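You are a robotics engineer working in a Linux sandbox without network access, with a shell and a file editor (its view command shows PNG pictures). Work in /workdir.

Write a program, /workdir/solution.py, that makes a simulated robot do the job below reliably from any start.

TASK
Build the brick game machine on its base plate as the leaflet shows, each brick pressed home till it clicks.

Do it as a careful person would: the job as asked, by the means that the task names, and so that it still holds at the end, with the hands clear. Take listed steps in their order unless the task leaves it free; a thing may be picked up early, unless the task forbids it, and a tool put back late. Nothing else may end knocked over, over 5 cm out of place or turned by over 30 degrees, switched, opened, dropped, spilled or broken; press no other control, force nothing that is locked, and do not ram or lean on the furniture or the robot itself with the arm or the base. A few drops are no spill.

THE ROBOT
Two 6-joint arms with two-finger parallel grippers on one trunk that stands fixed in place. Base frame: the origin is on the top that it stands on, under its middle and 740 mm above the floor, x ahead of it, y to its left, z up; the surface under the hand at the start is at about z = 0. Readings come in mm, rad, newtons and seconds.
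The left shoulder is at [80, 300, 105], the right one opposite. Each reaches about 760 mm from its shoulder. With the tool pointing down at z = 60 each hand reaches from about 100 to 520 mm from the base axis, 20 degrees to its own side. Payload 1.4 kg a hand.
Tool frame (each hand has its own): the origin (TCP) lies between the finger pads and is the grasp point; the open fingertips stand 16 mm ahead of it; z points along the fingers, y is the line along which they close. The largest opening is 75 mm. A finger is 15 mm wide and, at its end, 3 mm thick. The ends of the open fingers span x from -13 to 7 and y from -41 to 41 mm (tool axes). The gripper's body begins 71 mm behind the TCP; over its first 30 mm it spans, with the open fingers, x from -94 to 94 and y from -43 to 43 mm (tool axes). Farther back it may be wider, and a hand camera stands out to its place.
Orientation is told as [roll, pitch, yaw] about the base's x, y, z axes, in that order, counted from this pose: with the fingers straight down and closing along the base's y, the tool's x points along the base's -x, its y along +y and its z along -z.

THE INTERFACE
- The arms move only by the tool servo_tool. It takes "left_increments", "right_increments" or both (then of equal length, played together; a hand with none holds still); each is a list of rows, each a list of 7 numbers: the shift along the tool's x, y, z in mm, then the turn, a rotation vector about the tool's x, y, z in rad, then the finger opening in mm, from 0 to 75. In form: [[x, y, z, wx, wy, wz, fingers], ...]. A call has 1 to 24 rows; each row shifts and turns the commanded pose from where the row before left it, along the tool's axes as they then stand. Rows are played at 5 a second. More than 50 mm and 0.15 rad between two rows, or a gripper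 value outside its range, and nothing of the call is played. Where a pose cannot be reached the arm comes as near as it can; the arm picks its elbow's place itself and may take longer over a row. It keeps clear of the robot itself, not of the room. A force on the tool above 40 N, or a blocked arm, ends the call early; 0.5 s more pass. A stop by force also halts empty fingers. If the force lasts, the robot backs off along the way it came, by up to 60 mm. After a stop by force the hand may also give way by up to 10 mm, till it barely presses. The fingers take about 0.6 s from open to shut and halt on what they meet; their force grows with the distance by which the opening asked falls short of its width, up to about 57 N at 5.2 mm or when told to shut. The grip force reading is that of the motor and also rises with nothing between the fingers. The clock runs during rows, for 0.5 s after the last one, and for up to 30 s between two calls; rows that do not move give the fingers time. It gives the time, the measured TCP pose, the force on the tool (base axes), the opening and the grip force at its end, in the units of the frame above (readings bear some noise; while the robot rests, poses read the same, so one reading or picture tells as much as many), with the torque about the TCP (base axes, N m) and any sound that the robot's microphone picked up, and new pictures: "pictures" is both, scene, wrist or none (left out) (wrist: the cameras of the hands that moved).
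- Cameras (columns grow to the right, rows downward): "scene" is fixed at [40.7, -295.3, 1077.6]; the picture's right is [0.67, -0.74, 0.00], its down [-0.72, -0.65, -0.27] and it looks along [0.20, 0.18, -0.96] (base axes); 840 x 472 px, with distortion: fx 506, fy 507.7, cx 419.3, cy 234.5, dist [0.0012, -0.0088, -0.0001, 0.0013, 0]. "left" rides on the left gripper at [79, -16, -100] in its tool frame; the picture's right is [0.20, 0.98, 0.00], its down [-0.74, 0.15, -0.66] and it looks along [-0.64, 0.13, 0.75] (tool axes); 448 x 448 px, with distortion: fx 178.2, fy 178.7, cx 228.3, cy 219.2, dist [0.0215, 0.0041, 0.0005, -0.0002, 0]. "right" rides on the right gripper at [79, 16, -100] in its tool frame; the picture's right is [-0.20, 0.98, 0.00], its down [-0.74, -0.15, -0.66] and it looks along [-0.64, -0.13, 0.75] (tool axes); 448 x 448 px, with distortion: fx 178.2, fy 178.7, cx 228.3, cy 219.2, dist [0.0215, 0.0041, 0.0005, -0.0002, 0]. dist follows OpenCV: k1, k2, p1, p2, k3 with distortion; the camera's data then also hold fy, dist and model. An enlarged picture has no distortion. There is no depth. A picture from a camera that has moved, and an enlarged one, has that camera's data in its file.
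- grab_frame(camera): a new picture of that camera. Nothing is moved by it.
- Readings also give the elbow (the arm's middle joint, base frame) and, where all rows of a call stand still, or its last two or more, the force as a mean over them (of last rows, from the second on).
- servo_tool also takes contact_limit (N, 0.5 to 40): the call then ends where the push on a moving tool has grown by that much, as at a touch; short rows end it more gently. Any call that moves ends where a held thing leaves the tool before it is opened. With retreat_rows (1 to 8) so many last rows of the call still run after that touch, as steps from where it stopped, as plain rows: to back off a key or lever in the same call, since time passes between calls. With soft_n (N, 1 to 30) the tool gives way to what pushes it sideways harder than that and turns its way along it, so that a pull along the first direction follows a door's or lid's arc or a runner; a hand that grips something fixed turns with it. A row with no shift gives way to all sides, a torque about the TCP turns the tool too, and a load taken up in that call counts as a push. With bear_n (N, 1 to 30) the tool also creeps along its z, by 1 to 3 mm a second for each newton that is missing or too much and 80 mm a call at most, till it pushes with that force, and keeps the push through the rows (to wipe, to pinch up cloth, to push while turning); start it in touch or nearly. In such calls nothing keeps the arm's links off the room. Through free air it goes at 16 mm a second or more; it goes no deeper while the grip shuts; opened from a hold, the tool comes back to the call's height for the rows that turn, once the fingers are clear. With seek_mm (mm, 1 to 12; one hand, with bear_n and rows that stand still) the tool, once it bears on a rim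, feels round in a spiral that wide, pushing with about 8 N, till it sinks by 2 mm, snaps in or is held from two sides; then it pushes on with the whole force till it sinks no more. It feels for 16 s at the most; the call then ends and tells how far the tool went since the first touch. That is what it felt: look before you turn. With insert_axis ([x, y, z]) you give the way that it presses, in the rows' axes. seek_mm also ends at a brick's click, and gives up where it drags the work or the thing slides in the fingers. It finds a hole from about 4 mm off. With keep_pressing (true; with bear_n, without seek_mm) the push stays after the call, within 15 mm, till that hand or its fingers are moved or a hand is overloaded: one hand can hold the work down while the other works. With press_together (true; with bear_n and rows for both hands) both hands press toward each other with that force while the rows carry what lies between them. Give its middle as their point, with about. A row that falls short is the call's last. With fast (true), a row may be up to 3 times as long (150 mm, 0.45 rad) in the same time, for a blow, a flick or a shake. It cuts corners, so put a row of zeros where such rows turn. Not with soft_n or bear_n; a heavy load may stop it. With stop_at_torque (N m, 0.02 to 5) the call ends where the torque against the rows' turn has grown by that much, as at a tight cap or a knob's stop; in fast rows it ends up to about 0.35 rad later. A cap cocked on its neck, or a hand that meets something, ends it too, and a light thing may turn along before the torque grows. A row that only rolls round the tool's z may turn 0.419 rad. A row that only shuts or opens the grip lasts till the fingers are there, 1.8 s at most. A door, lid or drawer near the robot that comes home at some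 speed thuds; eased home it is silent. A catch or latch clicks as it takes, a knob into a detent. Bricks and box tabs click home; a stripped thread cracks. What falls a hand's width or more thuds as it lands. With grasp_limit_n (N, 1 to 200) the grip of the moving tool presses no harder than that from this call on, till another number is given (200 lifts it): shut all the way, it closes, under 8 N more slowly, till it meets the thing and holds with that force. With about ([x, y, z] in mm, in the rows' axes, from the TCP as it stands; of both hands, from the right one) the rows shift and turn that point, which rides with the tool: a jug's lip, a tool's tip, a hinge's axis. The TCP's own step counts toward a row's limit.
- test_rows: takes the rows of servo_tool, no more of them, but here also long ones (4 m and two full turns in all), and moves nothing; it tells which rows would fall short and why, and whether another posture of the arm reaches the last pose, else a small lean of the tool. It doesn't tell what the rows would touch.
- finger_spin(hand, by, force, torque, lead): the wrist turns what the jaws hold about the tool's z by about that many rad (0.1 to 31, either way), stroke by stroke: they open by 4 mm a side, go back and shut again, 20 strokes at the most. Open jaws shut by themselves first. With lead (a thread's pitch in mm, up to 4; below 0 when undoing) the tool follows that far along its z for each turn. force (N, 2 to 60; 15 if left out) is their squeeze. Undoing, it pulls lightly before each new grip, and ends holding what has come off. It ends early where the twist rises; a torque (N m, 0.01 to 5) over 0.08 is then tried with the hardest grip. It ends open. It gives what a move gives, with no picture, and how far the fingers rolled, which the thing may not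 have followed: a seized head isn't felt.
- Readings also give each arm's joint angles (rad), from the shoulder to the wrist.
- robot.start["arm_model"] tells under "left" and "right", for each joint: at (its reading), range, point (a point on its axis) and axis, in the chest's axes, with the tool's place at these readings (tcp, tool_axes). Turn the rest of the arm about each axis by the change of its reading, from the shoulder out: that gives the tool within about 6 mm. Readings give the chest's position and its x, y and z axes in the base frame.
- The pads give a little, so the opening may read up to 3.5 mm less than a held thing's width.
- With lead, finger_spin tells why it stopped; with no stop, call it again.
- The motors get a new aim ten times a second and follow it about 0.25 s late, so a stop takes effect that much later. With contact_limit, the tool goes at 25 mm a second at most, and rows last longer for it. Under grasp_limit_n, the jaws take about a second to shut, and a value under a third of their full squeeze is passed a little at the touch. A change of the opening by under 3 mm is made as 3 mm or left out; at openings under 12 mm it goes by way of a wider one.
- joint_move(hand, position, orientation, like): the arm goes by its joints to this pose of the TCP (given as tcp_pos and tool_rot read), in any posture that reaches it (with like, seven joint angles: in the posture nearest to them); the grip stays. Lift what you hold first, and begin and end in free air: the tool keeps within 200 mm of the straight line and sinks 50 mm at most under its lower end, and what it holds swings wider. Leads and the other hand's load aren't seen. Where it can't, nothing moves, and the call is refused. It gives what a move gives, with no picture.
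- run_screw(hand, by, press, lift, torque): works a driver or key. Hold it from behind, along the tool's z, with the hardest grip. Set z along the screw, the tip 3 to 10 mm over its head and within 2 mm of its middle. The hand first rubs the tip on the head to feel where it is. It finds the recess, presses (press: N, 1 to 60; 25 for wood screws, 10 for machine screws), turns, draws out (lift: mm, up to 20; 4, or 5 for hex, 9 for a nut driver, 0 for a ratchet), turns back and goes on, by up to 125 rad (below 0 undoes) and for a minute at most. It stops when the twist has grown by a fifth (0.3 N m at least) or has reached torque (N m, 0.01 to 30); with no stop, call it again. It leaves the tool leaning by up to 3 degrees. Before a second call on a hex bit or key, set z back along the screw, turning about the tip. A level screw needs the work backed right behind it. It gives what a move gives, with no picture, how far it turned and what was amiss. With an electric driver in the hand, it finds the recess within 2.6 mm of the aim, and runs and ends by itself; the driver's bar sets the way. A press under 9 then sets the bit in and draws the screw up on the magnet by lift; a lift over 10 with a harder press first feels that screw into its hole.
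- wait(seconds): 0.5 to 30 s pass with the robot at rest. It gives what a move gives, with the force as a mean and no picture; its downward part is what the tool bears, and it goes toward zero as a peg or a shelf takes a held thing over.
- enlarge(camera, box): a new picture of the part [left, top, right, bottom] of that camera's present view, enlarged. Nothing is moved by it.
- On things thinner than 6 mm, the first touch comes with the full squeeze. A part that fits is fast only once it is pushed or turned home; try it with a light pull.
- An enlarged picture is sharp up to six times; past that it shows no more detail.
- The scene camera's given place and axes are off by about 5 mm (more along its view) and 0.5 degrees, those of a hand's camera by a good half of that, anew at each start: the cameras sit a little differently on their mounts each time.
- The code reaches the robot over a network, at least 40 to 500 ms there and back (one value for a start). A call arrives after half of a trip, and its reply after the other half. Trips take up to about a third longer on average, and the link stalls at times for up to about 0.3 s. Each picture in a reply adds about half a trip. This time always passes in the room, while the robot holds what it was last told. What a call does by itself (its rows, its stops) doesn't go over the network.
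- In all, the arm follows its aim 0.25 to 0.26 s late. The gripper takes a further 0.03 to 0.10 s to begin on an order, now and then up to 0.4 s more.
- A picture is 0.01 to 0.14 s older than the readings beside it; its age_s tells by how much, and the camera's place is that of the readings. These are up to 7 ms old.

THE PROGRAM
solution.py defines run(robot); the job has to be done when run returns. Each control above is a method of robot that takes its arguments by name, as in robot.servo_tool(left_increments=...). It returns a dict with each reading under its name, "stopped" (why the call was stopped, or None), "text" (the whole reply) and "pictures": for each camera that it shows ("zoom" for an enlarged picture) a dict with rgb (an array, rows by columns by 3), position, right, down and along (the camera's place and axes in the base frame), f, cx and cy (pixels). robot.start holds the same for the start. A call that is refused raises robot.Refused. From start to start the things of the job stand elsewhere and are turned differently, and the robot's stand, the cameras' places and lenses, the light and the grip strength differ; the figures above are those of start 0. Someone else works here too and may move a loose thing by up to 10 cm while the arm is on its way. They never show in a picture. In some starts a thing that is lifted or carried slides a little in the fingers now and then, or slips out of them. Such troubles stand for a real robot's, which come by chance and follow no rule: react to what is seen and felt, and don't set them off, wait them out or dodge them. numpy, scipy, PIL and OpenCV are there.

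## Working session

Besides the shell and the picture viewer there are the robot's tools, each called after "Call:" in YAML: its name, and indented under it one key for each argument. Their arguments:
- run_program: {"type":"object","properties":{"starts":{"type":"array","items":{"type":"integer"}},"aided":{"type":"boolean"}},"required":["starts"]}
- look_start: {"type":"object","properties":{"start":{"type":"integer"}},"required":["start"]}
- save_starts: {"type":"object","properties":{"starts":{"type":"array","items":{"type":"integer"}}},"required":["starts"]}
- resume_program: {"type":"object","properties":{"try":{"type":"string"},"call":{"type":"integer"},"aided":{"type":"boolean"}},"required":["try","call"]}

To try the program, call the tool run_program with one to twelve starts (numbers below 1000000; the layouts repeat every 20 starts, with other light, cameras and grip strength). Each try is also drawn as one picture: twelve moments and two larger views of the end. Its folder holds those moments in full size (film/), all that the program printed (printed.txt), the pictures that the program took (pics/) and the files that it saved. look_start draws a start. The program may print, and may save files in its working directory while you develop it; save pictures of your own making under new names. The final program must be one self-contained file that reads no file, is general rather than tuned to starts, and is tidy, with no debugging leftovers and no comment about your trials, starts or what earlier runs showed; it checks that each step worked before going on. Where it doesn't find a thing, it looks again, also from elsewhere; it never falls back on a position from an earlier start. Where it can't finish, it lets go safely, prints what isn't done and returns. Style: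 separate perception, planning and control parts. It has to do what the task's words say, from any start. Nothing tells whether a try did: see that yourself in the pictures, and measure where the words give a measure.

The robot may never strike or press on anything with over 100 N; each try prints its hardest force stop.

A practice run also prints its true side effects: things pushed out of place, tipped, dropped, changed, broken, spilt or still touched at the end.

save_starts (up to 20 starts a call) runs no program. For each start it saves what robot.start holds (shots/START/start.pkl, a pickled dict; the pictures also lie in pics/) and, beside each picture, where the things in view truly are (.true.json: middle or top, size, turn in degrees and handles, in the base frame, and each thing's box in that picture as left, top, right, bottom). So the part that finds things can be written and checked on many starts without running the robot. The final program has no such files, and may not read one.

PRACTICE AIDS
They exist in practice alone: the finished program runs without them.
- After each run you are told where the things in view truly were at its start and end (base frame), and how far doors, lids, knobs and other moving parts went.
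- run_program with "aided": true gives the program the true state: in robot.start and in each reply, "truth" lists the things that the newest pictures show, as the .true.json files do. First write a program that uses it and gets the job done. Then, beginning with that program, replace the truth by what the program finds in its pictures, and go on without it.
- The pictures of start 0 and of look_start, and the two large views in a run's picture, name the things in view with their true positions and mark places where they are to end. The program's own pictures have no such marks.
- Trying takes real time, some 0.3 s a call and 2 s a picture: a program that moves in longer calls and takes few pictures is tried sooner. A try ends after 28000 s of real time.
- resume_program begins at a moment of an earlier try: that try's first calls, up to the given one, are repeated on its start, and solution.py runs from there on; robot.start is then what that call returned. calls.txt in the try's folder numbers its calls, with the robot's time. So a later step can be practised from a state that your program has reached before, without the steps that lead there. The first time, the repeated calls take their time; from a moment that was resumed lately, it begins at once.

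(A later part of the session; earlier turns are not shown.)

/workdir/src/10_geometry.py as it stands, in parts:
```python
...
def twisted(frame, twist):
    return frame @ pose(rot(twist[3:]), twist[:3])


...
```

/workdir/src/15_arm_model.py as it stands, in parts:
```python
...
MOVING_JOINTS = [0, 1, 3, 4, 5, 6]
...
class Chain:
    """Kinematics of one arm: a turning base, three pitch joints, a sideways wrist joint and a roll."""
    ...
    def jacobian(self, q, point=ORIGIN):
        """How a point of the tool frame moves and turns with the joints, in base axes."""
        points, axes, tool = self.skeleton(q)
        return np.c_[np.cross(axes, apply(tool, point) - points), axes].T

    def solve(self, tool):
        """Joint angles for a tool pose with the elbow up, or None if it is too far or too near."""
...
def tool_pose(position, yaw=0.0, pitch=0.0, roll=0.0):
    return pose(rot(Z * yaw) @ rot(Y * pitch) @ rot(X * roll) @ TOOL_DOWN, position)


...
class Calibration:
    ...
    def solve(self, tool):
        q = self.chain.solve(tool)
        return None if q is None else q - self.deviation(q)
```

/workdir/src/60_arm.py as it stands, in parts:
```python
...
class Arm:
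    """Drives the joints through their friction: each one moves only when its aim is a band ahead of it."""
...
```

```bash
cd /workdir && cat src/30_edges.py src/36_calibrate.py
```

```text
# =============================================================================
# Perception: fitting brick models to the edges in a picture
# =============================================================================

EDGE, SMOOTH, RIM, STUD_FOOT = range(4)
DIRECTIONS = 16


class Picture:
    """An undistorted picture with its camera."""

    def __init__(self, data):
        self.rgb = np.ascontiguousarray(data["rgb"])
        self.f = data["f"]
        self.centre = np.array([data["cx"], data["cy"]])
        if "dist" in data:
            given = np.array([[self.f, 0, data["cx"]], [0, data["fy"], data["cy"]], [0, 0, 1]])
            square = np.array([[self.f, 0, data["cx"]], [0, self.f, data["cy"]], [0, 0, 1]])
            maps = cv2.initUndistortRectifyMap(given, np.asarray(data["dist"], float), None, square,
                                               self.rgb.shape[1::-1], cv2.CV_32FC1)
            self.rgb = cv2.remap(self.rgb, *maps, cv2.INTER_CUBIC, borderMode=cv2.BORDER_REPLICATE)
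        axes = np.array([data["right"], data["down"], data["along"]]).T
        self.frame = pose(rot(rotvec(axes)), data["position"])
        self.size = np.array(self.rgb.shape[1::-1])
        self.smooth = cv2.GaussianBlur(self.rgb.astype(np.float32), (0, 0), 0.8)
        self.slopes = [cv2.Sobel(self.smooth, -1, *order, scale=1 / 8) for order in ((1, 0), (0, 1))]
        self.grain = max(0.25, float(np.median(norm(self.slopes[0][::3, ::3]))))
        self._edge_maps = {}

    def project(self, points):
        """Pixels of points given in the camera's axes."""
        return points[..., :2] / np.maximum(points[..., 2:], 1.0) * self.f + self.centre

    def rays(self, pixels):
        flat = (np.asarray(pixels, float) - self.centre) / self.f
        return np.concatenate([flat, np.ones_like(flat[..., :1])], -1)

    def on_level(self, pixels, height):
        """Where the rays of the pixels meet a level plane of the base frame."""
        rays = self.rays(pixels) @ self.frame[:3, :3].T
        return self.frame[:3, 3] + rays * (height - self.frame[2, 3]) / np.minimum(rays[..., 2:], -1e-3)

    def contains(self, pixels, margin=2):
        return ((pixels >= margin) & (pixels <= self.size - 1 - margin)).all(-1)

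    def motion(self, frame, points):
        """Pixels of a body's points, and how they change with a twist of the body."""
        seen = apply(frame, points)
        by_shift = np.zeros((len(points), 2, 3))
        by_shift[:, 0, 0] = by_shift[:, 1, 1] = 1
        by_shift[:, :, 2] = -seen[:, :2] / seen[:, 2:]
        by_shift = by_shift @ frame[:3, :3] * (self.f / seen[:, 2])[:, None, None]
        return self.project(seen), np.concatenate([by_shift, np.cross(points[:, None], by_shift)], 2)

    def sureness(self, slope, colour):
        """From 0 to 1: how clearly a slope of colour stands out from grain and shading."""
        level = 2.2 * self.grain + 0.012 * colour.mean(-1)
        return slope ** 2 / (slope ** 2 + level ** 2)

    def edge_maps(self, blur):
        """Nearness of edges: a map for each direction of brightening, then for each line direction."""
        if blur not in self._edge_maps:
            dx, dy = self.slopes
            angle = 0.5 * np.arctan2(2 * (dx * dy).sum(2), (dx * dx - dy * dy).sum(2))
            across = dx * np.cos(angle)[..., None] + dy * np.sin(angle)[..., None]
            slope = norm(across)
            rows, columns = np.indices(slope.shape, np.float32)
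            crest = np.ones(slope.shape, bool)
            for side in (-1, 1):
                crest &= slope >= cv2.remap(slope, columns + side * np.cos(angle), rows + side * np.sin(angle),
                                            cv2.INTER_LINEAR)
            weight = crest * self.sureness(slope, self.smooth) ** 2
            angle = angle + np.float32(np.pi) * (across.sum(2) < 0)
            maps = []
            for index in range(DIRECTIONS):
                agreement = np.clip(1.5 - np.abs(wrap(angle * (DIRECTIONS / 2 / np.pi) - index, DIRECTIONS)), 0, 1)
                maps.append(cv2.GaussianBlur(weight * agreement, (0, 0), blur) * blur * 2.5)
            maps = np.array(maps)
            maps = np.minimum(np.r_[maps, maps[:DIRECTIONS // 2] + maps[DIRECTIONS // 2:]], 1)
            maps[:, [0, -1]] = maps[:, :, [0, -1]] = 0
            self._edge_maps[blur] = maps
        return self._edge_maps[blur]


def sample(image, pixels):
    pixels = pixels.astype(np.float32)
    return cv2.remap(image, pixels[..., 0], pixels[..., 1], cv2.INTER_CUBIC, borderMode=cv2.BORDER_REPLICATE)


class Outline:
    """Points along the edges and stud rims of joined bodies; seams within one colour are left out."""

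    def __init__(self, solids, colours, studs=np.zeros((0, 3))):
        self.solids = solids
        self.studs = studs[np.min([solid.distance(studs + Z) for solid in solids], 0) > 0]
        rows = []
        for solid, colour in zip(solids, colours):
            rows += self._edges(solid, [other for other, c in zip(solids, colours) if c == colour and other is not solid])
        for stud, outward in itertools.product(self.studs, ring(12)):
            along = np.cross(Z, outward)
            rows.append([*stud + outward * HOLE_RADIUS + STUD_HEIGHT * Z, *along, *Z, *Z, RIM])
            rows.append([*stud + outward * STUD_RADIUS, *along, *outward, *Z, STUD_FOOT])
        rows = np.array(rows)
        self.points, self.along, self.face_a, self.face_b = np.split(rows[:, :12], 4, 1)
        self.sort = rows[:, 12].astype(int)

    @classmethod
    def of_parts(cls, parts):
        return cls([part.kind.solid.moved(part.frame) for part in parts], [part.kind.colour for part in parts],
                   np.concatenate([apply(part.frame, part.kind.studs) for part in parts]))

    @classmethod
    @functools.cache
    def of_kind(cls, kind):
        return cls.of_parts([Part(kind, pose())])

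    @classmethod
    def of_fingertips(cls, opening):
        outline = cls(finger_solids(opening, 1), ["black", "black"])
        outline.sort[:] = SMOOTH
        return outline

    @staticmethod
    def _edges(solid, alike):
        on_face = np.abs(solid.corners @ solid.planes[:, :3].T + solid.planes[:, 3]) < 1e-3
        for i, j in itertools.combinations(range(len(solid.corners)), 2):
            faces = solid.planes[on_face[i] & on_face[j], :3]
            if len(faces) < 2:
                continue
            span = solid.corners[j] - solid.corners[i]
            count = max(1, round(norm(span) / 2.2))
            points = solid.corners[i] + np.outer((np.arange(count) + 0.5) / count, span)
            for other in alike:
                points = points[other.distance(points) > 0.5]
            for point in points:
                yield [*point, *unit(span), *faces[0], *faces[1], SMOOTH if faces[0] @ faces[1] > 0.9 else EDGE]

    def visible(self, frame, screens=()):
        """Indices of the points in sight; the frame and the screening solids are in the camera's axes."""
        eye = inverse(frame)[:3, 3]
        view = unit(eye - self.points)
        a, b = (view * self.face_a).sum(1), (view * self.face_b).sum(1)
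        facing = np.choose(self.sort, [np.maximum(a, b) > 0.04, a * b < 0, a > 0.35, (a > 0.2) & (b > 0.2)])
        index = np.flatnonzero(facing)
        for solid in self.solids:
            index = index[~solid.blocks(self.points[index], eye, -0.05)]
        for solid in screens:
            index = index[~solid.blocks(apply(frame, self.points[index]), ORIGIN, 1.0)]
        offset = self.points[index, None] - self.studs
        ray = view[index, None]
        rise = np.where(np.abs(ray[..., 2]) < 1e-6, 1e-6, ray[..., 2])
        ends = np.sort([-offset[..., 2] / rise, (STUD_HEIGHT - 0.3 - offset[..., 2]) / rise], 0)
        nearest = -(offset * ray)[..., :2].sum(2) / np.maximum((ray[..., :2] ** 2).sum(2), 1e-9)
        nearest = np.clip(nearest, np.maximum(ends[0], 1.0), ends[1])
        behind_stud = (ends[1] > 1.0) & (norm((offset + nearest[..., None] * ray)[..., :2]) < STUD_RADIUS + 0.15)
        return index[~behind_stud.any(1)]


@dataclass
class Fit:
    frame: np.ndarray        # the body in the camera's axes
    score: float             # share of its outline that lies on edges
    rim_score: float         # the same for the stud rims alone
    information: np.ndarray  # inverse covariance of a twist of the body, from the picture alone
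    count: int               # outline points in sight


class Fitter:
    """Finds the pose of an outline in a picture, from a guess with given standard deviations."""

    def __init__(self, picture, outline, screens=()):
        self.picture, self.outline, self.screens = picture, outline, screens

    def _layout(self, frame, index=None):
        """Visible points: indices, pixels, pixel motion and normals (outward at the studs)."""
        if index is None:
            index = self.outline.visible(frame, self.screens)
            index = index[self.picture.contains(self.picture.project(apply(frame, self.outline.points[index])))]
        pixels, motion = self.picture.motion(frame, self.outline.points[index])
        along = unit(np.einsum("nij,nj->ni", motion[:, :, :3], self.outline.along[index]))
        return index, pixels, motion, along[:, ::-1] * [-1, 1]

    def search(self, frame, covariance, keep=3):
        """The best distinct poses among many drawn around the guess."""
        index, pixels, motion, normals = self._layout(frame)
        if len(index) < 12:
            return [frame]
        random = np.random.default_rng(0)
        chosen = random.permutation(len(index))[:220]
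        pixels, motion, normals = pixels[chosen], motion[chosen], normals[chosen]
        layer = np.round(np.arctan2(normals[:, 1], normals[:, 0]) * DIRECTIONS / 2 / np.pi).astype(int) % DIRECTIONS
        layer = np.where(self.outline.sort[index[chosen]] >= RIM, layer, DIRECTIONS + layer % (DIRECTIONS // 2))
        root = np.linalg.cholesky(covariance)
        _, reach, axes = np.linalg.svd((motion @ root).reshape(-1, 6) / np.sqrt(len(pixels)), full_matrices=False)
        root = root @ axes.T
        effect = (motion @ root).astype(np.float32)
        width, height = self.picture.size
        maps = self.picture.edge_maps(2.0).ravel()

        def merit(draws):
            single = draws.astype(np.float32)
            u = np.clip(single @ effect[:, 0].T + np.float32(pixels[:, 0] + 0.5), 0, width - 1).astype(np.int32)
            v = np.clip(single @ effect[:, 1].T + np.float32(pixels[:, 1] + 0.5), 0, height - 1).astype(np.int32)
            return maps[(layer * height + v) * width + u].mean(1) - 0.004 * (draws ** 2).sum(1)

        count = int(np.clip(np.prod(1 + reach / 1.5) * 6, 300, 12000))
        draws = np.r_[np.zeros((1, 6)), random.normal(size=(count, 6)) * np.where(reach > 2, 1.2, 0.5)]
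        merits = merit(draws)
        best = np.argsort(-merits)[:24]
        draws, merits = draws[best], merits[best]
        for step in (3, 2.5, 2, 1.5, 1.2, 1, 0.7, 0.5):
            trials = draws[:, None] + random.normal(size=(len(draws), 24, 6)) * np.minimum(0.6 * step / reach, 0.6)
            trials[:, 0] = draws
            results = merit(trials.reshape(-1, 6)).reshape(len(draws), -1)
            draws, merits = trials[np.arange(len(draws)), results.argmax(1)], results.max(1)
        distinct = []
        for draw in draws[np.argsort(-merits)]:
            if all(norm((draw - other) * reach) > 3 for other in distinct):
                distinct.append(draw)
        return [twisted(frame, root @ draw) for draw in distinct[:keep]]

    def _crossings(self, index, pixels, normals, reach):
        """Edges that cross the normals: for each its point's number, its offset and its sureness."""
        steps = np.arange(-reach, reach + 0.01, 0.5)
        line = pixels[:, None] + normals[:, None] * steps[:, None]
        dx, dy = (sample(image, line) for image in self.picture.slopes)
        nx, ny = normals.T[..., None, None]
        across = dx * nx + dy * ny
        slope, aslant = norm(across), norm(dx * ny - dy * nx)
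        wrong_way = (self.outline.sort[index] >= RIM)[:, None] & (across.sum(2) < 0)
        weight = self.picture.sureness(slope, sample(self.picture.smooth, line)) ** 2 * ~wrong_way
        weight *= np.exp(-(aslant / (0.6 * slope + 1e-6)) ** 2)
        owner, step = np.nonzero((slope[:, 1:-1] > slope[:, :-2]) & (slope[:, 1:-1] >= slope[:, 2:]))
        before, peak, after = (slope[owner, step + k] for k in range(3))
        offset = steps[step + 1] + 0.25 * (after - before) / (2 * peak - before - after)
        return owner, offset, weight[owner, step + 1]

    def refine(self, frame, guess, covariance):
        stiffness = np.linalg.inv(covariance)
        for widths in ((2.0, 1.6, 1.3, 1.0), (1.0, 0.8, 0.6, 0.6, 0.5, 0.5, 0.5)):
            index, pixels, motion, normals = self._layout(frame)
            if len(index) < 12:
                return Fit(frame, 0.0, 0.0, np.zeros((6, 6)), len(index))
            owner, offset, sureness = self._crossings(index, pixels, normals, round(3 * widths[0]))
            effect = np.einsum("ni,nij->nj", normals, motion)[owner]
            strayed, twist = twist_between(guess, frame), np.zeros(6)
            for width in widths:
                weight = sureness * np.exp(-0.5 * ((offset - effect @ twist) / width) ** 2)
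                weight /= np.bincount(owner, weight, len(index))[owner] + 0.2
                information = effect.T @ (effect * weight[:, None]) / width ** 2
                twist = np.linalg.solve(information + stiffness,
                                        effect.T @ (weight * offset) / width ** 2 - stiffness @ strayed)
            frame = twisted(frame, twist)
        match = np.zeros(len(index))
        np.maximum.at(match, owner, np.sqrt(sureness) * np.exp(-0.5 * ((offset - effect @ twist) / 0.7) ** 2))
        rims = self.outline.sort[index] == RIM
        return Fit(frame, match.mean(), match[rims].mean() if rims.any() else match.mean(), information, len(index))

    def fit(self, guess, covariance, keep=3):
        fits = [self.refine(start, guess, covariance) for start in self.search(guess, covariance, keep)]
        return max(fits, key=lambda fit: fit.score)


def spread(shifts, turns, about=ORIGIN, axes=np.eye(3)):
    """Covariance of a twist from standard deviations of shifts along the axes and of turns about a point."""
    lever = np.eye(6)
    lever[:3, :3] = axes
    lever[:3, 3:] = np.cross(about, np.eye(3)).T
    return lever @ np.diag(np.r_[np.ones(3) * shifts, np.ones(3) * turns] ** 2) @ lever.T


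# =============================================================================
# Perception: calibration from the fingertips and from views of the base plate
# =============================================================================

def mount_from_fingertips(picture, mount, opening):
    """The camera's true pose on the tool, and how well the fingertips were matched."""
    fit = Fitter(picture, Outline.of_fingertips(opening)).fit(
        inverse(mount), spread([3, 3, 7], 0.004, TIP * Z, mount[:3, :3]))
    return inverse(fit.frame), fit.score


@dataclass
class Sighting:
    calibration: Calibration
    q: np.ndarray
    push: np.ndarray
    plate: np.ndarray  # in the camera's axes


def calibrate_from_sightings(sightings, plate):
    """Sets the arms' joint offsets so that all views agree on a level base plate, and returns its pose."""
    arms = list({id(sighting.calibration): sighting.calibration for sighting in sightings}.values())
    mounts = [arm.mount for arm in arms]
    usual = np.r_[[0.03] * 6, [0.004] * 3, [0.7] * 3]

    def adopt(values):
        for arm, mount, own in zip(arms, mounts, values[3:].reshape(-1, 12) * usual):
            arm.offsets = own[:6]
            arm.mount = shift(TIP * Z + own[9:]) @ turn(own[6:9]) @ shift(-TIP * Z) @ mount
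        return twisted(plate, np.array([values[0], values[1], 0, 0, 0, values[2] / 100]))

    def misfit(values):
        level = adopt(values)
        errors = [twist_between(level, s.calibration.tool(s.q, s.push) @ s.calibration.mount @ s.plate)
                  for s in sightings]
        return np.r_[np.ravel(errors / np.repeat([0.7, 0.004], 3)), values[3:]]

    values = least_squares(misfit, np.zeros(3 + 12 * len(arms)), method="lm").x
    return adopt(least_squares(misfit, values, loss="soft_l1", f_scale=2.5, max_nfev=8).x)
```

```bash
cd /workdir && cat src/60_arm.py tmp/xlib.py tmp/x.py tmp/dev.py; cat runs/012_start18/printed.txt | head -150
```

```text
# =============================================================================
# Control: one soft arm with its gripper and camera
# =============================================================================

class Setback(Exception):
    """A step did not work and may be tried anew."""


class Arm:
    """Drives the joints through their friction: each one moves only when its aim is a band ahead of it."""

    BAND = np.array([7, 25, 21, 22, 18, 18]) * 1e-3
    STIFFNESS = np.array([80, 80, 80, 10, 10, 10]) * 1e3

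    def __init__(self, robot, hand):
        self.robot, self.hand, self.side = robot, hand, HANDS[hand]
        self.chain = Chain(robot.start["arm_model"][hand], np.round(robot.start["chest position"]), self.side)
        self.lens = robot.start["pictures"][hand]
        self._read(robot.start)
        self.aim = self.q.copy()
        self.home = self.q.copy()
        self.push = np.zeros(6)
        self.droop = np.zeros(6)
        self.fingers = FULL_OPENING
        self.calibration = Calibration(self.chain, inverse(self.chain.forward(self.q)) @ Picture(self.lens).frame)

    def _read(self, reply):
        self.reply = reply
        angles = np.array(reply[f"{self.hand}_joint angles"])[MOVING_JOINTS]
        implied = self.chain.solve(tool_pose(reply[f"{self.hand}_tcp_pos"], *reply[f"{self.hand}_tool_rot"][::-1]))
        agree = implied is not None and np.abs(implied - angles).max() < 0.01
        self.q = (angles + implied) / 2 if agree else angles
        self.opening = reply[f"{self.hand}_gripper_width"]

    @property
    def tool(self):
        return self.calibration.tool(self.q, self.push)

    @property
    def camera(self):
        return self.tool @ self.calibration.mount

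    def play(self, aims, step=45.0, **options):
        """Sends joint aims, one to a row unless they lie more than a step apart."""
        aims = self._paced(aims, step)
        for first in range(0, len(aims), 24):
            poses = [self.chain.forward(q) for q in [self.aim, *aims[first:first + 24]]]
            rows = [[*twist_between(a, b).tolist(), float(self.fingers)] for a, b in zip(poses, poses[1:])]
            self._read(self.robot.servo_tool(**{f"{self.hand}_increments": rows}, **options))
            self.aim = np.array(aims[first:first + 24][-1])
            if self.reply["stopped"] or f"{self.hand} hand out of reach" in self.reply["text"]:
                self.aim = self.q.copy()
                raise Setback(f"the {self.hand} arm was stopped: {self.reply['stopped'] or 'out of reach'}")

    def _paced(self, aims, step):
        """The aims with as many between them as keeps each row within the step."""
        result, last = [], self.aim
        for aim in aims:
            for count in itertools.count(1):
                between = np.linspace(last, aim, count + 1)
                poses = [self.chain.forward(q) for q in between]
                twists = np.array([twist_between(a, b) for a, b in zip(poses, poses[1:])])
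                if norm(twists[:, :3]).max() <= step and norm(twists[:, 3:]).max() <= 0.14:
                    break
            result += list(between[1:])
            last = aim
        return result

    def follow(self, path, step=45.0):
        """Takes the joints along a path, each aim leading its joint by the friction band."""
        aims, last = [], self.q
        for q in path:
            lead = np.clip((q - last) / 0.004, -1, 1)
            self.push = np.where(np.abs(lead) > 0.9, lead, self.push)
            aims.append(q - self.droop + 0.85 * self.BAND * lead)
            last = q
        self.play(aims, step)

    def settle(self, q, joints=np.ones(6)):
        """Rocks the joints with a fading swing, which leaves them in the middle of their bands."""
        swings = np.linspace(1.4, 0.65, 12) * (-1) ** np.arange(12)
        pattern = self.BAND * [1, 1, -1, 1, 1, 1] * joints
        q = np.where(joints, q, self.q)
        self.play([q - self.droop + swing * pattern for swing in [*swings, 0]])
        self.push = self.push * (1 - joints)

    def grip(self, opening, **options):
        self.fingers = opening
        self.play([self.aim] * 2, **options)

    def look(self, points, margin=12.0):
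        """An enlarged picture of the hand camera that shows the given points of the base frame."""
        seen = apply(inverse(self.camera), points)
        flat = seen[:, :2] / np.maximum(seen[:, 2:], 30)
        flat *= 1 + self.lens["dist"][0] * (flat ** 2).sum(1, keepdims=True)
        size = np.array(self.lens["rgb"].shape[1::-1])
        pixels = np.clip(flat * self.lens["f"] + [self.lens["cx"], self.lens["cy"]], 0, size)
        side = int(np.clip(np.ptp(pixels, axis=0).max() + 2 * margin, size.min() / 5, size.min()))
        left, top = np.clip((pixels.min(0) + pixels.max(0) - side) / 2, 0, size - side).astype(int).tolist()
        picture = Picture(self.robot.enlarge(camera=self.hand, box=[left, top, left + side, top + side])["pictures"]["zoom"])
        picture.frame = self.camera
        return picture

    def screens(self):
        """The fingers in the camera's axes."""
        return [solid.moved(inverse(self.calibration.mount)) for solid in finger_solids(self.opening)]

import pickle,time
np.set_printoptions(precision=2,suppress=True,linewidth=200)
LOG=[]
class Spy:
    def __init__(s,r): s.r=r;s.start=r.start;s.Refused=r.Refused;s.truth=r.start.get('truth')
    def __getattr__(s,n):
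        def f(**k):
            x=getattr(s.r,n)(**k);LOG.append((n,k,x));s.truth=x.get('truth',s.truth);return x
        return f
def extra(r): return [l for l in r['text'].split('\n') if not l.startswith(('left_','right_','chest','t:')) and 'joints allow' not in l]
def tp(robot,name,near=None):
    ts=[t for t in robot.truth if t['name']==name]
    t=min(ts,key=lambda t:0 if near is None else norm(np.array(t['centre'][:2])-near))
    return pose(rot(Z*np.radians(t['yaw'])),[*t['centre'][:2],t['foot_top_z'][0]])
def go(a,T,step=45.):
    q=a.calibration.solve(T);assert a.chain.slack(q)>.03,(q,T);a.follow([q],step)
def line(a,T,step=20.):
    A=a.tool;d=twist_between(A,T);n=int(norm(d[:3])/10)+1
    a.follow([a.calibration.solve(twisted(A,d*(i+1)/n)) for i in range(n)],step)
def exact(a,T,n=3):
    q=a.calibration.solve(T)
    for i in range(n):
        a.settle(q);a.droop=a.droop+.5*(a.q-q)
def calib(robot,a,W):
    p=a.look(apply(a.tool,np.concatenate([s.corners for s in finger_solids(75,1)])),20)
    m0=a.calibration.mount;a.calibration.mount,sc=mount_from_fingertips(p,m0,a.opening);print('mount',sc,twist_between(m0,a.calibration.mount))
    S=[];b=W[:3,3]-a.chain.base;b=np.arctan2(b[1],b[0])
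    for yaw,pitch,roll in ((0,0,0),(1.2,0,0),(1.2,-.3,.3),(0,-.5,0),(-1.2,-.3,-.3),(-1.2,0,0)):
        T=tool_pose(ORIGIN,b+yaw,pitch,roll);T[:3,3]=W[:3,3]-T[:3,:3]@[20,0,100]
        if a.chain.slack(a.calibration.solve(T))<.05: continue
        go(a,T);p=a.look(apply(W,BASE_PLATE.extremes),25)
        f=Fitter(p,Outline.of_kind(BASE_PLATE),a.screens()).fit(inverse(p.frame)@W,spread([8,8,4],.04));S.append(Sighting(a.calibration,a.q,a.push,f.frame))
    m1=a.calibration.mount
    W2=calibrate_from_sightings(S,W);print('offsets',a.calibration.offsets*1e3,twist_between(W,W2),a.calibration.mount[:3,3]-m1[:3,3]);return W2
def run(robot):
    try: main(Spy(robot))
    finally: pickle.dump(LOG,open('log.pkl','wb'))
class Ex:
    def __init__(s,robot,a,W): s.robot=robot;s.a=a;s.W=W;s.parts=LEAFLET[:1];s.O=Outline.of_parts(s.parts);s.T0=robot.truth
    def pick(s,K,name,G,near=None,dyaw=0):
        a=s.a;s.robot.truth=s.T0;B=tp(s.robot,name,near)@turn(Z*dyaw);s.K=K;s.G=G;s.H=inverse(G);a.fingers=75
        n=min(K.symmetry,4);B=max([B@turn(Z*2*np.pi*i/n) for i in range(n)],key=lambda B:min(a.chain.slack(a.calibration.solve(B@shift(z*Z)@G)) for z in (0,45)))
        go(a,B@shift(70*Z)@G);line(a,B@shift(40*Z)@G);p=a.look(apply(B,K.extremes),20)
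        f=Fitter(p,Outline.of_kind(K),a.screens()).fit(inverse(p.frame)@B,spread([6,6,2],[.02,.02,.05]));B=p.frame@f.frame
        line(a,B@shift(20*Z)@G);s.aim(B,20,1.);s.drop(B,0,0);print('##',K.name,'%.2f'%f.score,'grasp err',twist_between(B@G,a.tool))
        a.grip(0);print('open',a.opening,a.reply[a.hand+'_grasp_force']);line(a,B@shift(70*Z)@G)
    def see(s,tag):
        a=s.a;K=s.K
        p=a.look(np.r_[apply(a.tool@s.H,K.extremes),apply(s.W,BASE_PLATE.extremes)],5)
        f=Fitter(p,Outline.of_kind(K),a.screens()).fit(inverse(a.calibration.mount)@s.H,spread(2,.04));s.H=a.calibration.mount@f.frame
        g=Fitter(p,s.O,a.screens()+[Solid(K.extremes).moved(f.frame)]).fit(inverse(p.frame)@s.W,spread(2,.01));s.W=p.frame@g.frame
        print('   ',tag,'%.2f %.2f'%(f.score,g.score),'rel',(twist_between(g.frame@s.P,f.frame)*[1,1,1,57,57,57]).round(1),'hand',(twist_between(inverse(s.G),s.H)*[1,1,1,57,57,57]).round(1),'W',s.W[:3,3].round(1))
    def aim(s,T,h,tol):
        a=s.a;q=a.calibration.solve(T@inverse(s.H));J=a.chain.jacobian(q,s.H[:3,3]);q[1]+=h/J[2,1]
        for i in range(3):
            a.settle(q);e=a.q-q;a.droop=a.droop+.6*e
            if abs(e[[0,2]]).max()<.004 and abs(e[1])<.01:break
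        m=np.array([0,0,0,1,1,1]);es=[]
        for i in range(8):
            C=a.tool@s.H;e=np.r_[T[:3,3]-C[:3,3],rotvec(T[:3,:3]@C[:3,:3].T)];J=a.chain.jacobian(a.q+np.eye(6)[1]*e[2]/J[2,1]/2,s.H[:3,3])
            r=e-J[:,1]*e[2]/J[2,1];es.append(round(float(norm(r[:2])+abs(r[5])*20),1))
            if es[-1]<tol:break
            d=np.linalg.solve(J[np.ix_([0,1,2,5],[1,3,4,5])],e[[0,1,2,5]]);q=a.q.copy();q[3:]+=d[1:]
            a.settle(q,m);a.droop=a.droop+.4*(a.q-q)*m
        print('aim',es)
    def drop(s,T,over,F):
        a=s.a;s.q0=a.q.copy();s.J=a.chain.jacobian(a.q,s.H[:3,3]);s.d=(T[2,3]-over-(a.tool@s.H)[2,3])/s.J[2,1];s.press(F)
    def press(s,F,n=4):
        a=s.a;a.play(list(np.linspace(a.aim,s.q0-a.droop+np.eye(6)[1]*(s.d+.025)-s.J[2]*F/a.STIFFNESS,n+1)[1:]))
    def place(s,P,off,Fs=(0,6,12,18,24,30,35)):
        a=s.a;s.P=P
        go(a,s.W@P@shift(35*Z)@s.G);line(a,s.W@P@shift(18*Z)@s.G);s.see('high')
        s.aim(s.W@P@shift([*off,4]),7,3);s.see('hover');T=s.W@P@shift([*off,4]);s.aim(T,7,.6);s.drop(T,1,0);s.see('touch')
        for F in Fs[1:]:
            s.press(F);s.see(f"F{F} {a.reply[a.hand+'_contact_force']} {extra(a.reply)}")
            if extra(a.reply):break
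        a.play([a.q-a.droop]);a.grip(min(75,a.opening+10));s.see('open');line(a,shift(40*Z)@a.tool)
        s.parts=s.parts+[Part(s.K,P)];s.O=Outline.of_parts(s.parts)
def grasp(z,yaw=np.pi/2,pitch=0): return shift([0,0,z])@tool_pose(ORIGIN,yaw,pitch)@shift([0,0,-TIP])
def main(robot):
    a=Arm(robot,'right');W=calib(robot,a,tp(robot,'grey base plate'))
    W=W@turn(Z*(wrap(heading(W)+np.pi/2,np.pi/2)-np.pi/2-heading(W)))
    robot.truth=robot.start['truth'];e=Ex(robot,a,W)
    e.pick(TEAL_2X4,'teal two-by-four brick',grasp(8));e.place(LEAFLET[1].frame,(0,0))
    e.pick(YELLOW_2X4,'yellow two-by-four brick',grasp(8));e.place(LEAFLET[2].frame,(1,-.5))
    e.pick(PURPLE_1X4,'purple one-by-four brick',grasp(8));e.place(leaflet_part(0,0,(1,4),(4,4),1).frame,(2,0))
    e.pick(PURPLE_1X2,'purple one-by-two brick',grasp(8));e.place(leaflet_part(0,0,(1,2),(1,1),1).frame,(0,1.5))
import glob,sys,pickle,time
for _f in sorted(glob.glob('/workdir/src/[0-8]*.py')): exec(compile(open(_f).read(),_f,'exec'))
np.set_printoptions(precision=2,suppress=True,linewidth=200)
def draw(pic,items,k=2,im=None):
    if im is None: im=cv2.resize(pic.rgb[...,::-1],None,fx=k,fy=k,interpolation=cv2.INTER_CUBIC)
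    for o,T,scr,c in items:
        for u in pic.project(apply(T,o.points[o.visible(T,scr)])):
            cv2.circle(im,tuple(int(x) for x in np.clip(((u+.5)*k-.5)*16,-1e5,1e5)),10,c,-1,cv2.LINE_AA,4)
    return im
def sheet(ims,cols,path='/workdir/tmp/a.png'):
    ims=list(ims)
    while len(ims)%cols: ims.append(ims[0]*0)
    cv2.imwrite(path,np.vstack([np.hstack(ims[i:i+cols]) for i in range(0,len(ims),cols)]))
mount 0.5888115096746831 [ 2.36 -4.26  3.41 -0.   -0.   -0.  ]
offsets [ -0.     4.19 -22.76  23.76 -18.34  26.63] [4.03 2.   0.   0.   0.   0.01] [-0.29  0.6   0.27]
aim [4.4, 2.2, 0.7]
## teal 2x4 brick 0.83 grasp err [-0.27 -0.67 -0.42 -0.   -0.   -0.  ]
open 62.6 51.1
    high 0.83 0.68 rel [ 0.3 -0.3 17.4  0.5  0.4  0.8] hand [-0.1  2.4 -0.6  0.3 -0.   0.1] W [267.9  -4.9   9.9]
aim [1.3]
    hover 0.84 0.68 rel [ 0.3 -0.5 11.6  0.6  0.4  0.4] hand [-0.   2.4 -0.6  0.3 -0.1  0.1] W [268.6  -4.3   9.2]
aim [0.6, 0.6, 0.9, 0.9, 0.9, 0.9, 0.9, 0.8]
    touch 0.84 0.70 rel [-0.4  0.8  4.   0.3 -0.  -0.1] hand [ 0.   2.4 -0.6  0.3 -0.1  0. ] W [268.5  -4.3   8.8]
    F6 [-2.3, -2.7, 7.4] [] 0.82 0.70 rel [ 0.1  0.5  3.   0.2 -0.2 -0. ] hand [-0.   2.4 -0.6  0.3 -0.1  0. ] W [268.7  -4.5   7.8]
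    F12 [-1.0, -0.8, 12.9] [] 0.83 0.71 rel [ 0.1  0.5  2.7  0.1 -0.2 -0. ] hand [-0.   2.4 -0.7  0.3 -0.2  0. ] W [268.6  -4.8   7.2]
    F18 [-0.4, 0.1, 18.4] [] 0.81 0.69 rel [ 0.1  0.5  2.4  0.2 -0.2 -0.1] hand [ 0.   2.5 -0.7  0.3 -0.2 -0. ] W [268.4  -4.7   6.7]
    F24 [-0.8, -0.6, 24.7] ['heard: click'] 0.84 0.70 rel [ 0.2  0.6 -0.4  0.2 -0.3 -0.1] hand [ 0.   2.6 -0.7  0.6 -0.1 -0.1] W [267.7  -5.3   5.9]
    open 0.87 0.69 rel [ 0.2  0.6 -0.5  0.  -0.3 -0.1] hand [ 0.1  2.6 -0.7  0.5 -0.1 -0. ] W [268.   -3.9   9.3]
aim [1.2, 1.4, 1.4, 1.1, 1.5, 1.2, 1.2, 1.0]
## yellow 2x4 brick 0.83 grasp err [-1.23 -0.83 -4.29  0.   -0.02 -0.  ]
open 62.6 50.7
    high 0.87 0.74 rel [-0.8 -3.6 19.1 -0.6  0.6  0.9] hand [-0.1  1.4 -4.4 -0.4  0.2  0.2] W [269.4  -5.6   9.7]
aim [1.7]
    hover 0.85 0.75 rel [ 1.4 -1.9 10.3  0.4  0.4 -0.1] hand [-0.1  1.4 -4.5 -0.4  0.1  0.1] W [270.3  -4.3  10. ]
aim [0.7, 0.7, 0.6, 0.5]
    touch 0.86 0.73 rel [ 0.9  0.7 10.3  1.   0.7 -0. ] hand [-0.1  1.4 -4.4 -0.3  0.2  0.1] W [270.   -4.    9.4]
    F6 [0.5, 2.9, 6.5] [] 0.87 0.74 rel [ 1.5 -0.1  3.9  0.2 -0.  -0.1] hand [-0.1  1.4 -4.5 -0.3  0.1  0.1] W [269.8  -4.    9.3]
    F12 [0.5, 1.0, 9.9] [] 0.86 0.75 rel [ 1.5 -0.1  3.9  0.2 -0.  -0.1] hand [-0.1  1.4 -4.5 -0.3  0.1  0.1] W [269.7  -4.2   8.4]
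    F18 [1.0, 2.0, 18.4] [] 0.86 0.75 rel [ 1.5 -0.1  3.8  0.2  0.1 -0.1] hand [-0.1  1.4 -4.5 -0.4  0.1  0.1] W [269.4  -4.3   7.7]
    F24 [-0.2, -0.1, 23.3] [] 0.88 0.74 rel [ 1.5 -0.1  3.9  0.1  0.1 -0.1] hand [-0.1  1.4 -4.5 -0.4  0.1  0.1] W [269.3  -4.4   7.5]
    F30 [0.9, 2.8, 29.2] [] 0.84 0.75 rel [ 1.5 -0.1  3.9  0.1  0.2 -0.1] hand [-0.1  1.4 -4.4 -0.4  0.2  0.1] W [267.5  -6.    4.8]
    F35 [-2.2, -0.3, 31.6] [] 0.86 0.75 rel [ 1.5 -0.1  3.8  0.1  0.1 -0.1] hand [-0.1  1.4 -4.5 -0.4  0.2  0.1] W [266.8  -6.6   2. ]
    open 0.88 0.75 rel [ 1.5 -0.   3.7  0.2 -0.  -0.2] hand [-0.1  1.4 -4.5 -0.5  0.1  0.1] W [269.1  -3.3  10. ]
Traceback (most recent call last):
  File "solution.py", line 774, in run
    try: main(Spy(robot))
         ~~~~^^^^^^^^^^^^
  File "solution.py", line 824, in main
    e.pick(PURPLE_1X4,'purple one-by-four brick',grasp(8));e.place(leaflet_part(0,0,(1,4),(4,4),1).frame,(2,0))
    ~~~~~~^^^^^^^^^^^^^^^^^^^^^^^^^^^^^^^^^^^^^^^^^^^^^^^^
  File "solution.py", line 781, in pick
    go(a,B@shift(70*Z)@G);line(a,B@shift(40*Z)@G);p=a.look(apply(B,K.extremes),20)
                          ~~~~^^^^^^^^^^^^^^^^^^^
  File "solution.py", line 757, in line
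    a.follow([a.calibration.solve(twisted(A,d*(i+1)/n)) for i in range(n)],step)
    ~~~~~~~~^^^^^^^^^^^^^^^^^^^^^^^^^^^^^^^^^^^^^^^^^^^^^^^^^^^^^^^^^^^^^^^^^^^^
  File "solution.py", line 708, in follow
    self.play(aims, step)
    ~~~~~~~~~^^^^^^^^^^^^
  File "solution.py", line 684, in play
    raise Setback(f"the {self.hand} arm was stopped: {self.reply['stopped'] or 'out of reach'}")
<run_path>.Setback: the right arm was stopped: out of reach
```

View /workdir/start0/pics/000_scene.png

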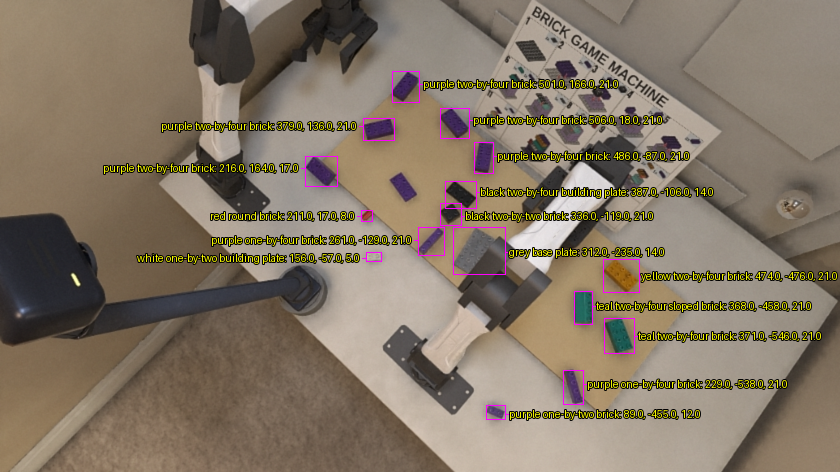

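```bash
cd /workdir && ls runs/012_start18 runs/012_start18/film shots/0 shots/0/pics 2>/dev/null | head -70; python3 -c "
import json,glob
for f in glob.glob('shots/0/**/*scene*.true.json',recursive=True):
    for t in json.load(open(f)) if isinstance(json.load(open(f)),list) else json.load(open(f))['things']: print(t)
"
```

```text
runs/012_start18:
calls.txt
film
film.png
log.pkl
pics
printed.txt
solution.py

runs/012_start18/film:
00_0s.png
01_13s.png
02_32s.png
03_45s.png
04_65s.png
05_77s.png
06_96s.png
07_110s.png
08_130s.png
09_146s.png
10_175s.png
11_187s.png

shots/0:
pics
start.pkl

shots/0/pics:
000_left.json
000_left.png
000_left.true.json
000_right.json
000_right.png
000_right.true.json
000_scene.json
000_scene.png
000_scene.true.json
{'name': 'grey base plate', 'centre': [312.0, -235.0, 14.0], 'size': [96.0, 96.0, 11.0], 'yaw': -80.0, 'tilt': 0, 'foot_top_z': [9.0, 20.0], 'box': [453, 227, 505, 274]}
{'name': 'purple two-by-four brick', 'centre': [379.0, 136.0, 21.0], 'size': [64.0, 32.0, 23.0], 'yaw': 146.0, 'tilt': 0, 'foot_top_z': [9.0, 32.0], 'box': [363, 118, 394, 140]}
{'name': 'purple two-by-four brick', 'centre': [501.0, 166.0, 21.0], 'size': [64.0, 32.0, 23.0], 'yaw': -173.0, 'tilt': 0, 'foot_top_z': [9.0, 32.0], 'box': [392, 71, 419, 102]}
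{'name': 'black two-by-two brick', 'centre': [336.0, -119.0, 21.0], 'size': [32.0, 32.0, 23.0], 'yaw': 75.0, 'tilt': 0, 'foot_top_z': [9.0, 32.0], 'box': [440, 203, 461, 225]}
{'name': 'purple two-by-four brick', 'centre': [506.0, 18.0, 21.0], 'size': [64.0, 32.0, 23.0], 'yaw': 79.0, 'tilt': 0, 'foot_top_z': [9.0, 32.0], 'box': [440, 108, 469, 138]}
{'name': 'purple one-by-two brick', 'centre': [89.0, -455.0, 12.0], 'size': [32.0, 16.0, 23.0], 'yaw': 110.0, 'tilt': 0, 'foot_top_z': [0.0, 23.0], 'box': [486, 405, 505, 419]}
{'name': 'purple two-by-four brick', 'centre': [486.0, -87.0, 21.0], 'size': [64.0, 32.0, 23.0], 'yaw': -148.0, 'tilt': 0, 'foot_top_z': [9.0, 32.0], 'box': [474, 142, 493, 173]}
{'name': 'purple two-by-four brick', 'centre': [216.0, 164.0, 17.0], 'size': [64.0, 32.0, 23.0], 'yaw': -91.0, 'tilt': 25, 'foot_top_z': [0.0, 34.0], 'box': [305, 156, 337, 186]}
{'name': 'purple one-by-four brick', 'centre': [229.0, -538.0, 21.0], 'size': [64.0, 16.0, 23.0], 'yaw': 55.0, 'tilt': 0, 'foot_top_z': [9.0, 32.0], 'box': [563, 370, 583, 404]}
{'name': 'teal two-by-four sloped brick', 'centre': [368.0, -458.0, 21.0], 'size': [32.0, 64.0, 23.0], 'yaw': 128.0, 'tilt': 0, 'foot_top_z': [9.0, 32.0], 'box': [574, 291, 592, 324]}
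{'name': 'black two-by-four building plate', 'centre': [387.0, -106.0, 14.0], 'size': [64.0, 32.0, 11.0], 'yaw': -88.0, 'tilt': 0, 'foot_top_z': [9.0, 20.0], 'box': [445, 181, 476, 208]}
{'name': 'red round brick', 'centre': [211.0, 17.0, 8.0], 'size': [16.0, 16.0, 23.0], 'yaw': 88.0, 'tilt': 90, 'foot_top_z': [-3.0, 18.0], 'box': [361, 210, 372, 221]}
{'name': 'white one-by-two building plate', 'centre': [156.0, -57.0, 5.0], 'size': [32.0, 16.0, 11.0], 'yaw': -43.0, 'tilt': 0, 'foot_top_z': [0.0, 11.0], 'box': [366, 252, 381, 261]}
{'name': 'teal two-by-four brick', 'centre': [371.0, -546.0, 21.0], 'size': [64.0, 32.0, 23.0], 'yaw': -122.0, 'tilt': 0, 'foot_top_z': [9.0, 32.0], 'box': [604, 318, 634, 353]}
{'name': 'purple one-by-four brick', 'centre': [261.0, -129.0, 21.0], 'size': [64.0, 16.0, 23.0], 'yaw': 0.0, 'tilt': 0, 'foot_top_z': [9.0, 32.0], 'box': [418, 227, 444, 255]}
{'name': 'yellow two-by-four brick', 'centre': [474.0, -476.0, 21.0], 'size': [64.0, 32.0, 23.0], 'yaw': 86.0, 'tilt': 0, 'foot_top_z': [9.0, 32.0], 'box': [603, 259, 639, 292]}
```

```bash
cd /workdir && cat > tmp/t7.py <<'E'
exec(open('/workdir/tmp/dev.py').read())
L=pickle.load(open('runs/012_start18/log.pkl','rb'))
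st=pickle.load(open('shots/18/start.pkl','rb'))
c=Chain(st['arm_model']['right'],np.round(st['chest position']),-1)
A=tool_pose(st['right_tcp_pos'],*st['right_tool_rot'][::-1])
i=0
for n,k,r in L:
    if n!='servo_tool':continue
    for row in k['right_increments']: A=twisted(A,np.array(row[:6]))
    q=np.array(r['right_joint angles'])[MOVING_JOINTS];aim=c.solve(A)
    w=np.r_[r['right_contact_force'],np.array(r['right_torque'])*1e3]
    d=-(c.jacobian(q).T@w)/Arm.STIFFNESS
    i+=1
    if i%2==0 and aim is not None: print(i,((aim-q)*1e3).round(0),((aim-q-d)*1e3).round(0))
print(L[-1][2]['text']); print(L[-1][1])
E
python3 tmp/t7.py
```

```text
2 [  7. -32.  18. -27.  13. -24.] [   7.  -47.  -20. -243.   33.  -55.]
4 [ -8.  29. -35.  44. -15.  40.] [ -1.  48.   4. 239.   3.   3.]
6 [ -1.   9.  19. -31.   8. -11.] [  3.  -1.   7. -25. -17.   1.]
8 [  2.  -4.   0. -16.   2.  -3.] [  1.  -5.  -3. -18.   3.   0.]
10 [ -0.  -2.   0. -12.  -6.  -3.] [ -3.  -4.  -8. -42.  17.  -9.]
12 [  2.  23.  -0. -12.  -2.  -3.] [-0. 21. 10. 75.  5. -1.]
14 [  1.  39. -59.  36. -11.  47.] [  3.  59. -21. 224.  18.  15.]
16 [  2.  -1.  -2. -13.  -2.   5.] [  3.  -1.  -9. -60. -11.  11.]
18 [  1.  -1.  -1. -14.   1.   6.] [ -1.  -2.  -4. -30.   2.   8.]
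20 [ 1. -1. -1. -9.  2.  4.] [ -3.  -2.  -4. -29.  10.   3.]
22 [ 1. -1. -1. -6.  2.  3.] [ -4.  -3.  -6. -35.  16.   4.]
24 [ 1. -2. -2. -4.  1.  2.] [  2.  -7. -14. -73.  -7.  10.]
26 [ 1. 24.  1. -5.  1.  2.] [ 1. 24. 10. 71. -1. -2.]
28 [  1.  71.  33. -33.  20.   2.] [ 2. 14.  1. 30. -5.  3.]
30 [ -0. 115.  62. -57.  43.   1.] [  1.   0.  -6.   6. -26.   1.]
32 [ 1.  6.  2. -6.  5.  2.] [-2.  4.  1. -0. 18. -2.]
34 [ -6. -28.  23. -11.  -0. -62.] [   0.  -35.   -6. -174.  -24.  -65.]
36 [ 12.  20.  12. -25.   2.  14.] [ 6. 10.  5. -5. 41. -7.]
38 [  9. -18.   4. -15.   1.   3.] [  11.  -22.  -13. -108.   -4.   -0.]
40 [  8. -18.   5.  -8.  -3.   3.] [  6. -19.  -5. -76.  11.  -3.]
42 [  9. -19.   2.  -4.  -6.   2.] [  7. -17.  -4. -56.   2.   2.]
44 [  6. -18.   5.  -1.  -8.  -0.] [  3. -19.  -8. -91.  11. -11.]
46 [  8. -18.   2.   3.  -6.   4.] [  9. -16.  -9. -90.  -5.  -1.]
48 [ 8. 21.  2. -0. -6.  3.] [ 1. 19.  9. 61. 19.  7.]
50 [ 15. -19. -23.  35.  -2.  12.] [ 11.  -8. -13.  24.   8.   4.]
52 [  4.  20.  18. -32.  10.  23.] [ 4. 12. 15.  2.  7. 15.]
54 [  0. -18.  -2. -12.   8.  13.] [   0.  -20.  -21. -143.    1.   27.]
56 [  1. -19.  -4. -11.   6.   9.] [  2. -16.  -9. -63.  -5.  17.]
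58 [  1. -20.  -2. -14.   2.   7.] [  2. -18. -12. -93.  -4.  17.]
60 [  1.  26.  -3. -13.   2.   7.] [  6.  22.   2.  59. -17.   0.]
62 [ -1.  55.  29. -35.  25.   7.] [ -0.  14.  -2. -28. -16.  12.]
64 [ -1. 103.  63. -60.  48.   7.] [-1.  9.  2. 23.  1.  7.]
66 [ -3. 137.  87. -84.  69.   6.] [  3.   7.   7.  44. -23.  11.]
68 [  3.  -1.   5. -14.   7.   8.] [ 0.  1.  9.  4. 15.  9.]
70 [ -1. -20.  19.  20. -23. -26.] [  4. -27.  -4. -84. -59.  -9.]
t: 187.2
left_tcp_pos: [398.0, 291.8, 115.0]
left_tool_rot: [-0.021, 0.004, 0.004]
left_contact_force: [0.7, -1.1, 0.5]
left_torque: [-0.01, -0.03, -0.04]
left_gripper_width: 74.9
left_grasp_force: 0.1
left_joint angles: [0.012, 0.435, 0.0, 1.335, 1.375, 1.55, 0.016]
left_elbow: [191.0, 298.0, 344.8]
right_tcp_pos: [192.0, -308.6, 84.1]
right_tool_rot: [-0.04, -0.038, 0.375]
right_contact_force: [-0.3, 0.7, 3.2]
right_torque: [-0.11, 0.12, 0.01]
right_gripper_width: 72.7
right_grasp_force: 0.2
right_joint angles: [0.068, -0.429, 0.0, 2.318, 1.206, 1.597, -0.307]
right_elbow: [-30.0, -306.0, 345.0]
right hand out of reach, approached as far as the arm can: row 3 (row 3: the arm would meet the robot's body; short by 5.0 mm and 0.0 rad)
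right joints allow a turn about the tool's z of: [0.0, -1.396]
chest position: [0.1, -0.2, 105.1]
chest axes: [[1.0, 0.0, 0.0], [0.0, 1.0, 0.0], [0.0, 0.0, 1.0]]
{'right_increments': [[-11.170603956398075, -4.9106203245964934, 11.471494618338582, 0.02543603164850993, -0.018679428341510707, 0.006819973009479914, 75.0], [1.6302703383878594, 1.5920499043704126, 8.145134888552285, -0.011503768609429135, 0.007130289101694686, -0.0021902487862077054, 75.0], [1.7002688325898418, 0.9195980836528292, 8.071649589971074, -0.005473200228732706, 0.00892166243565363, -0.005523489418477367, 75.0], [1.6322290946282294, 0.8881680088446728, 8.082333499494197, -0.005483464509167007, 0.008932300582005856, -0.005525331558055778, 75.0]]}
```

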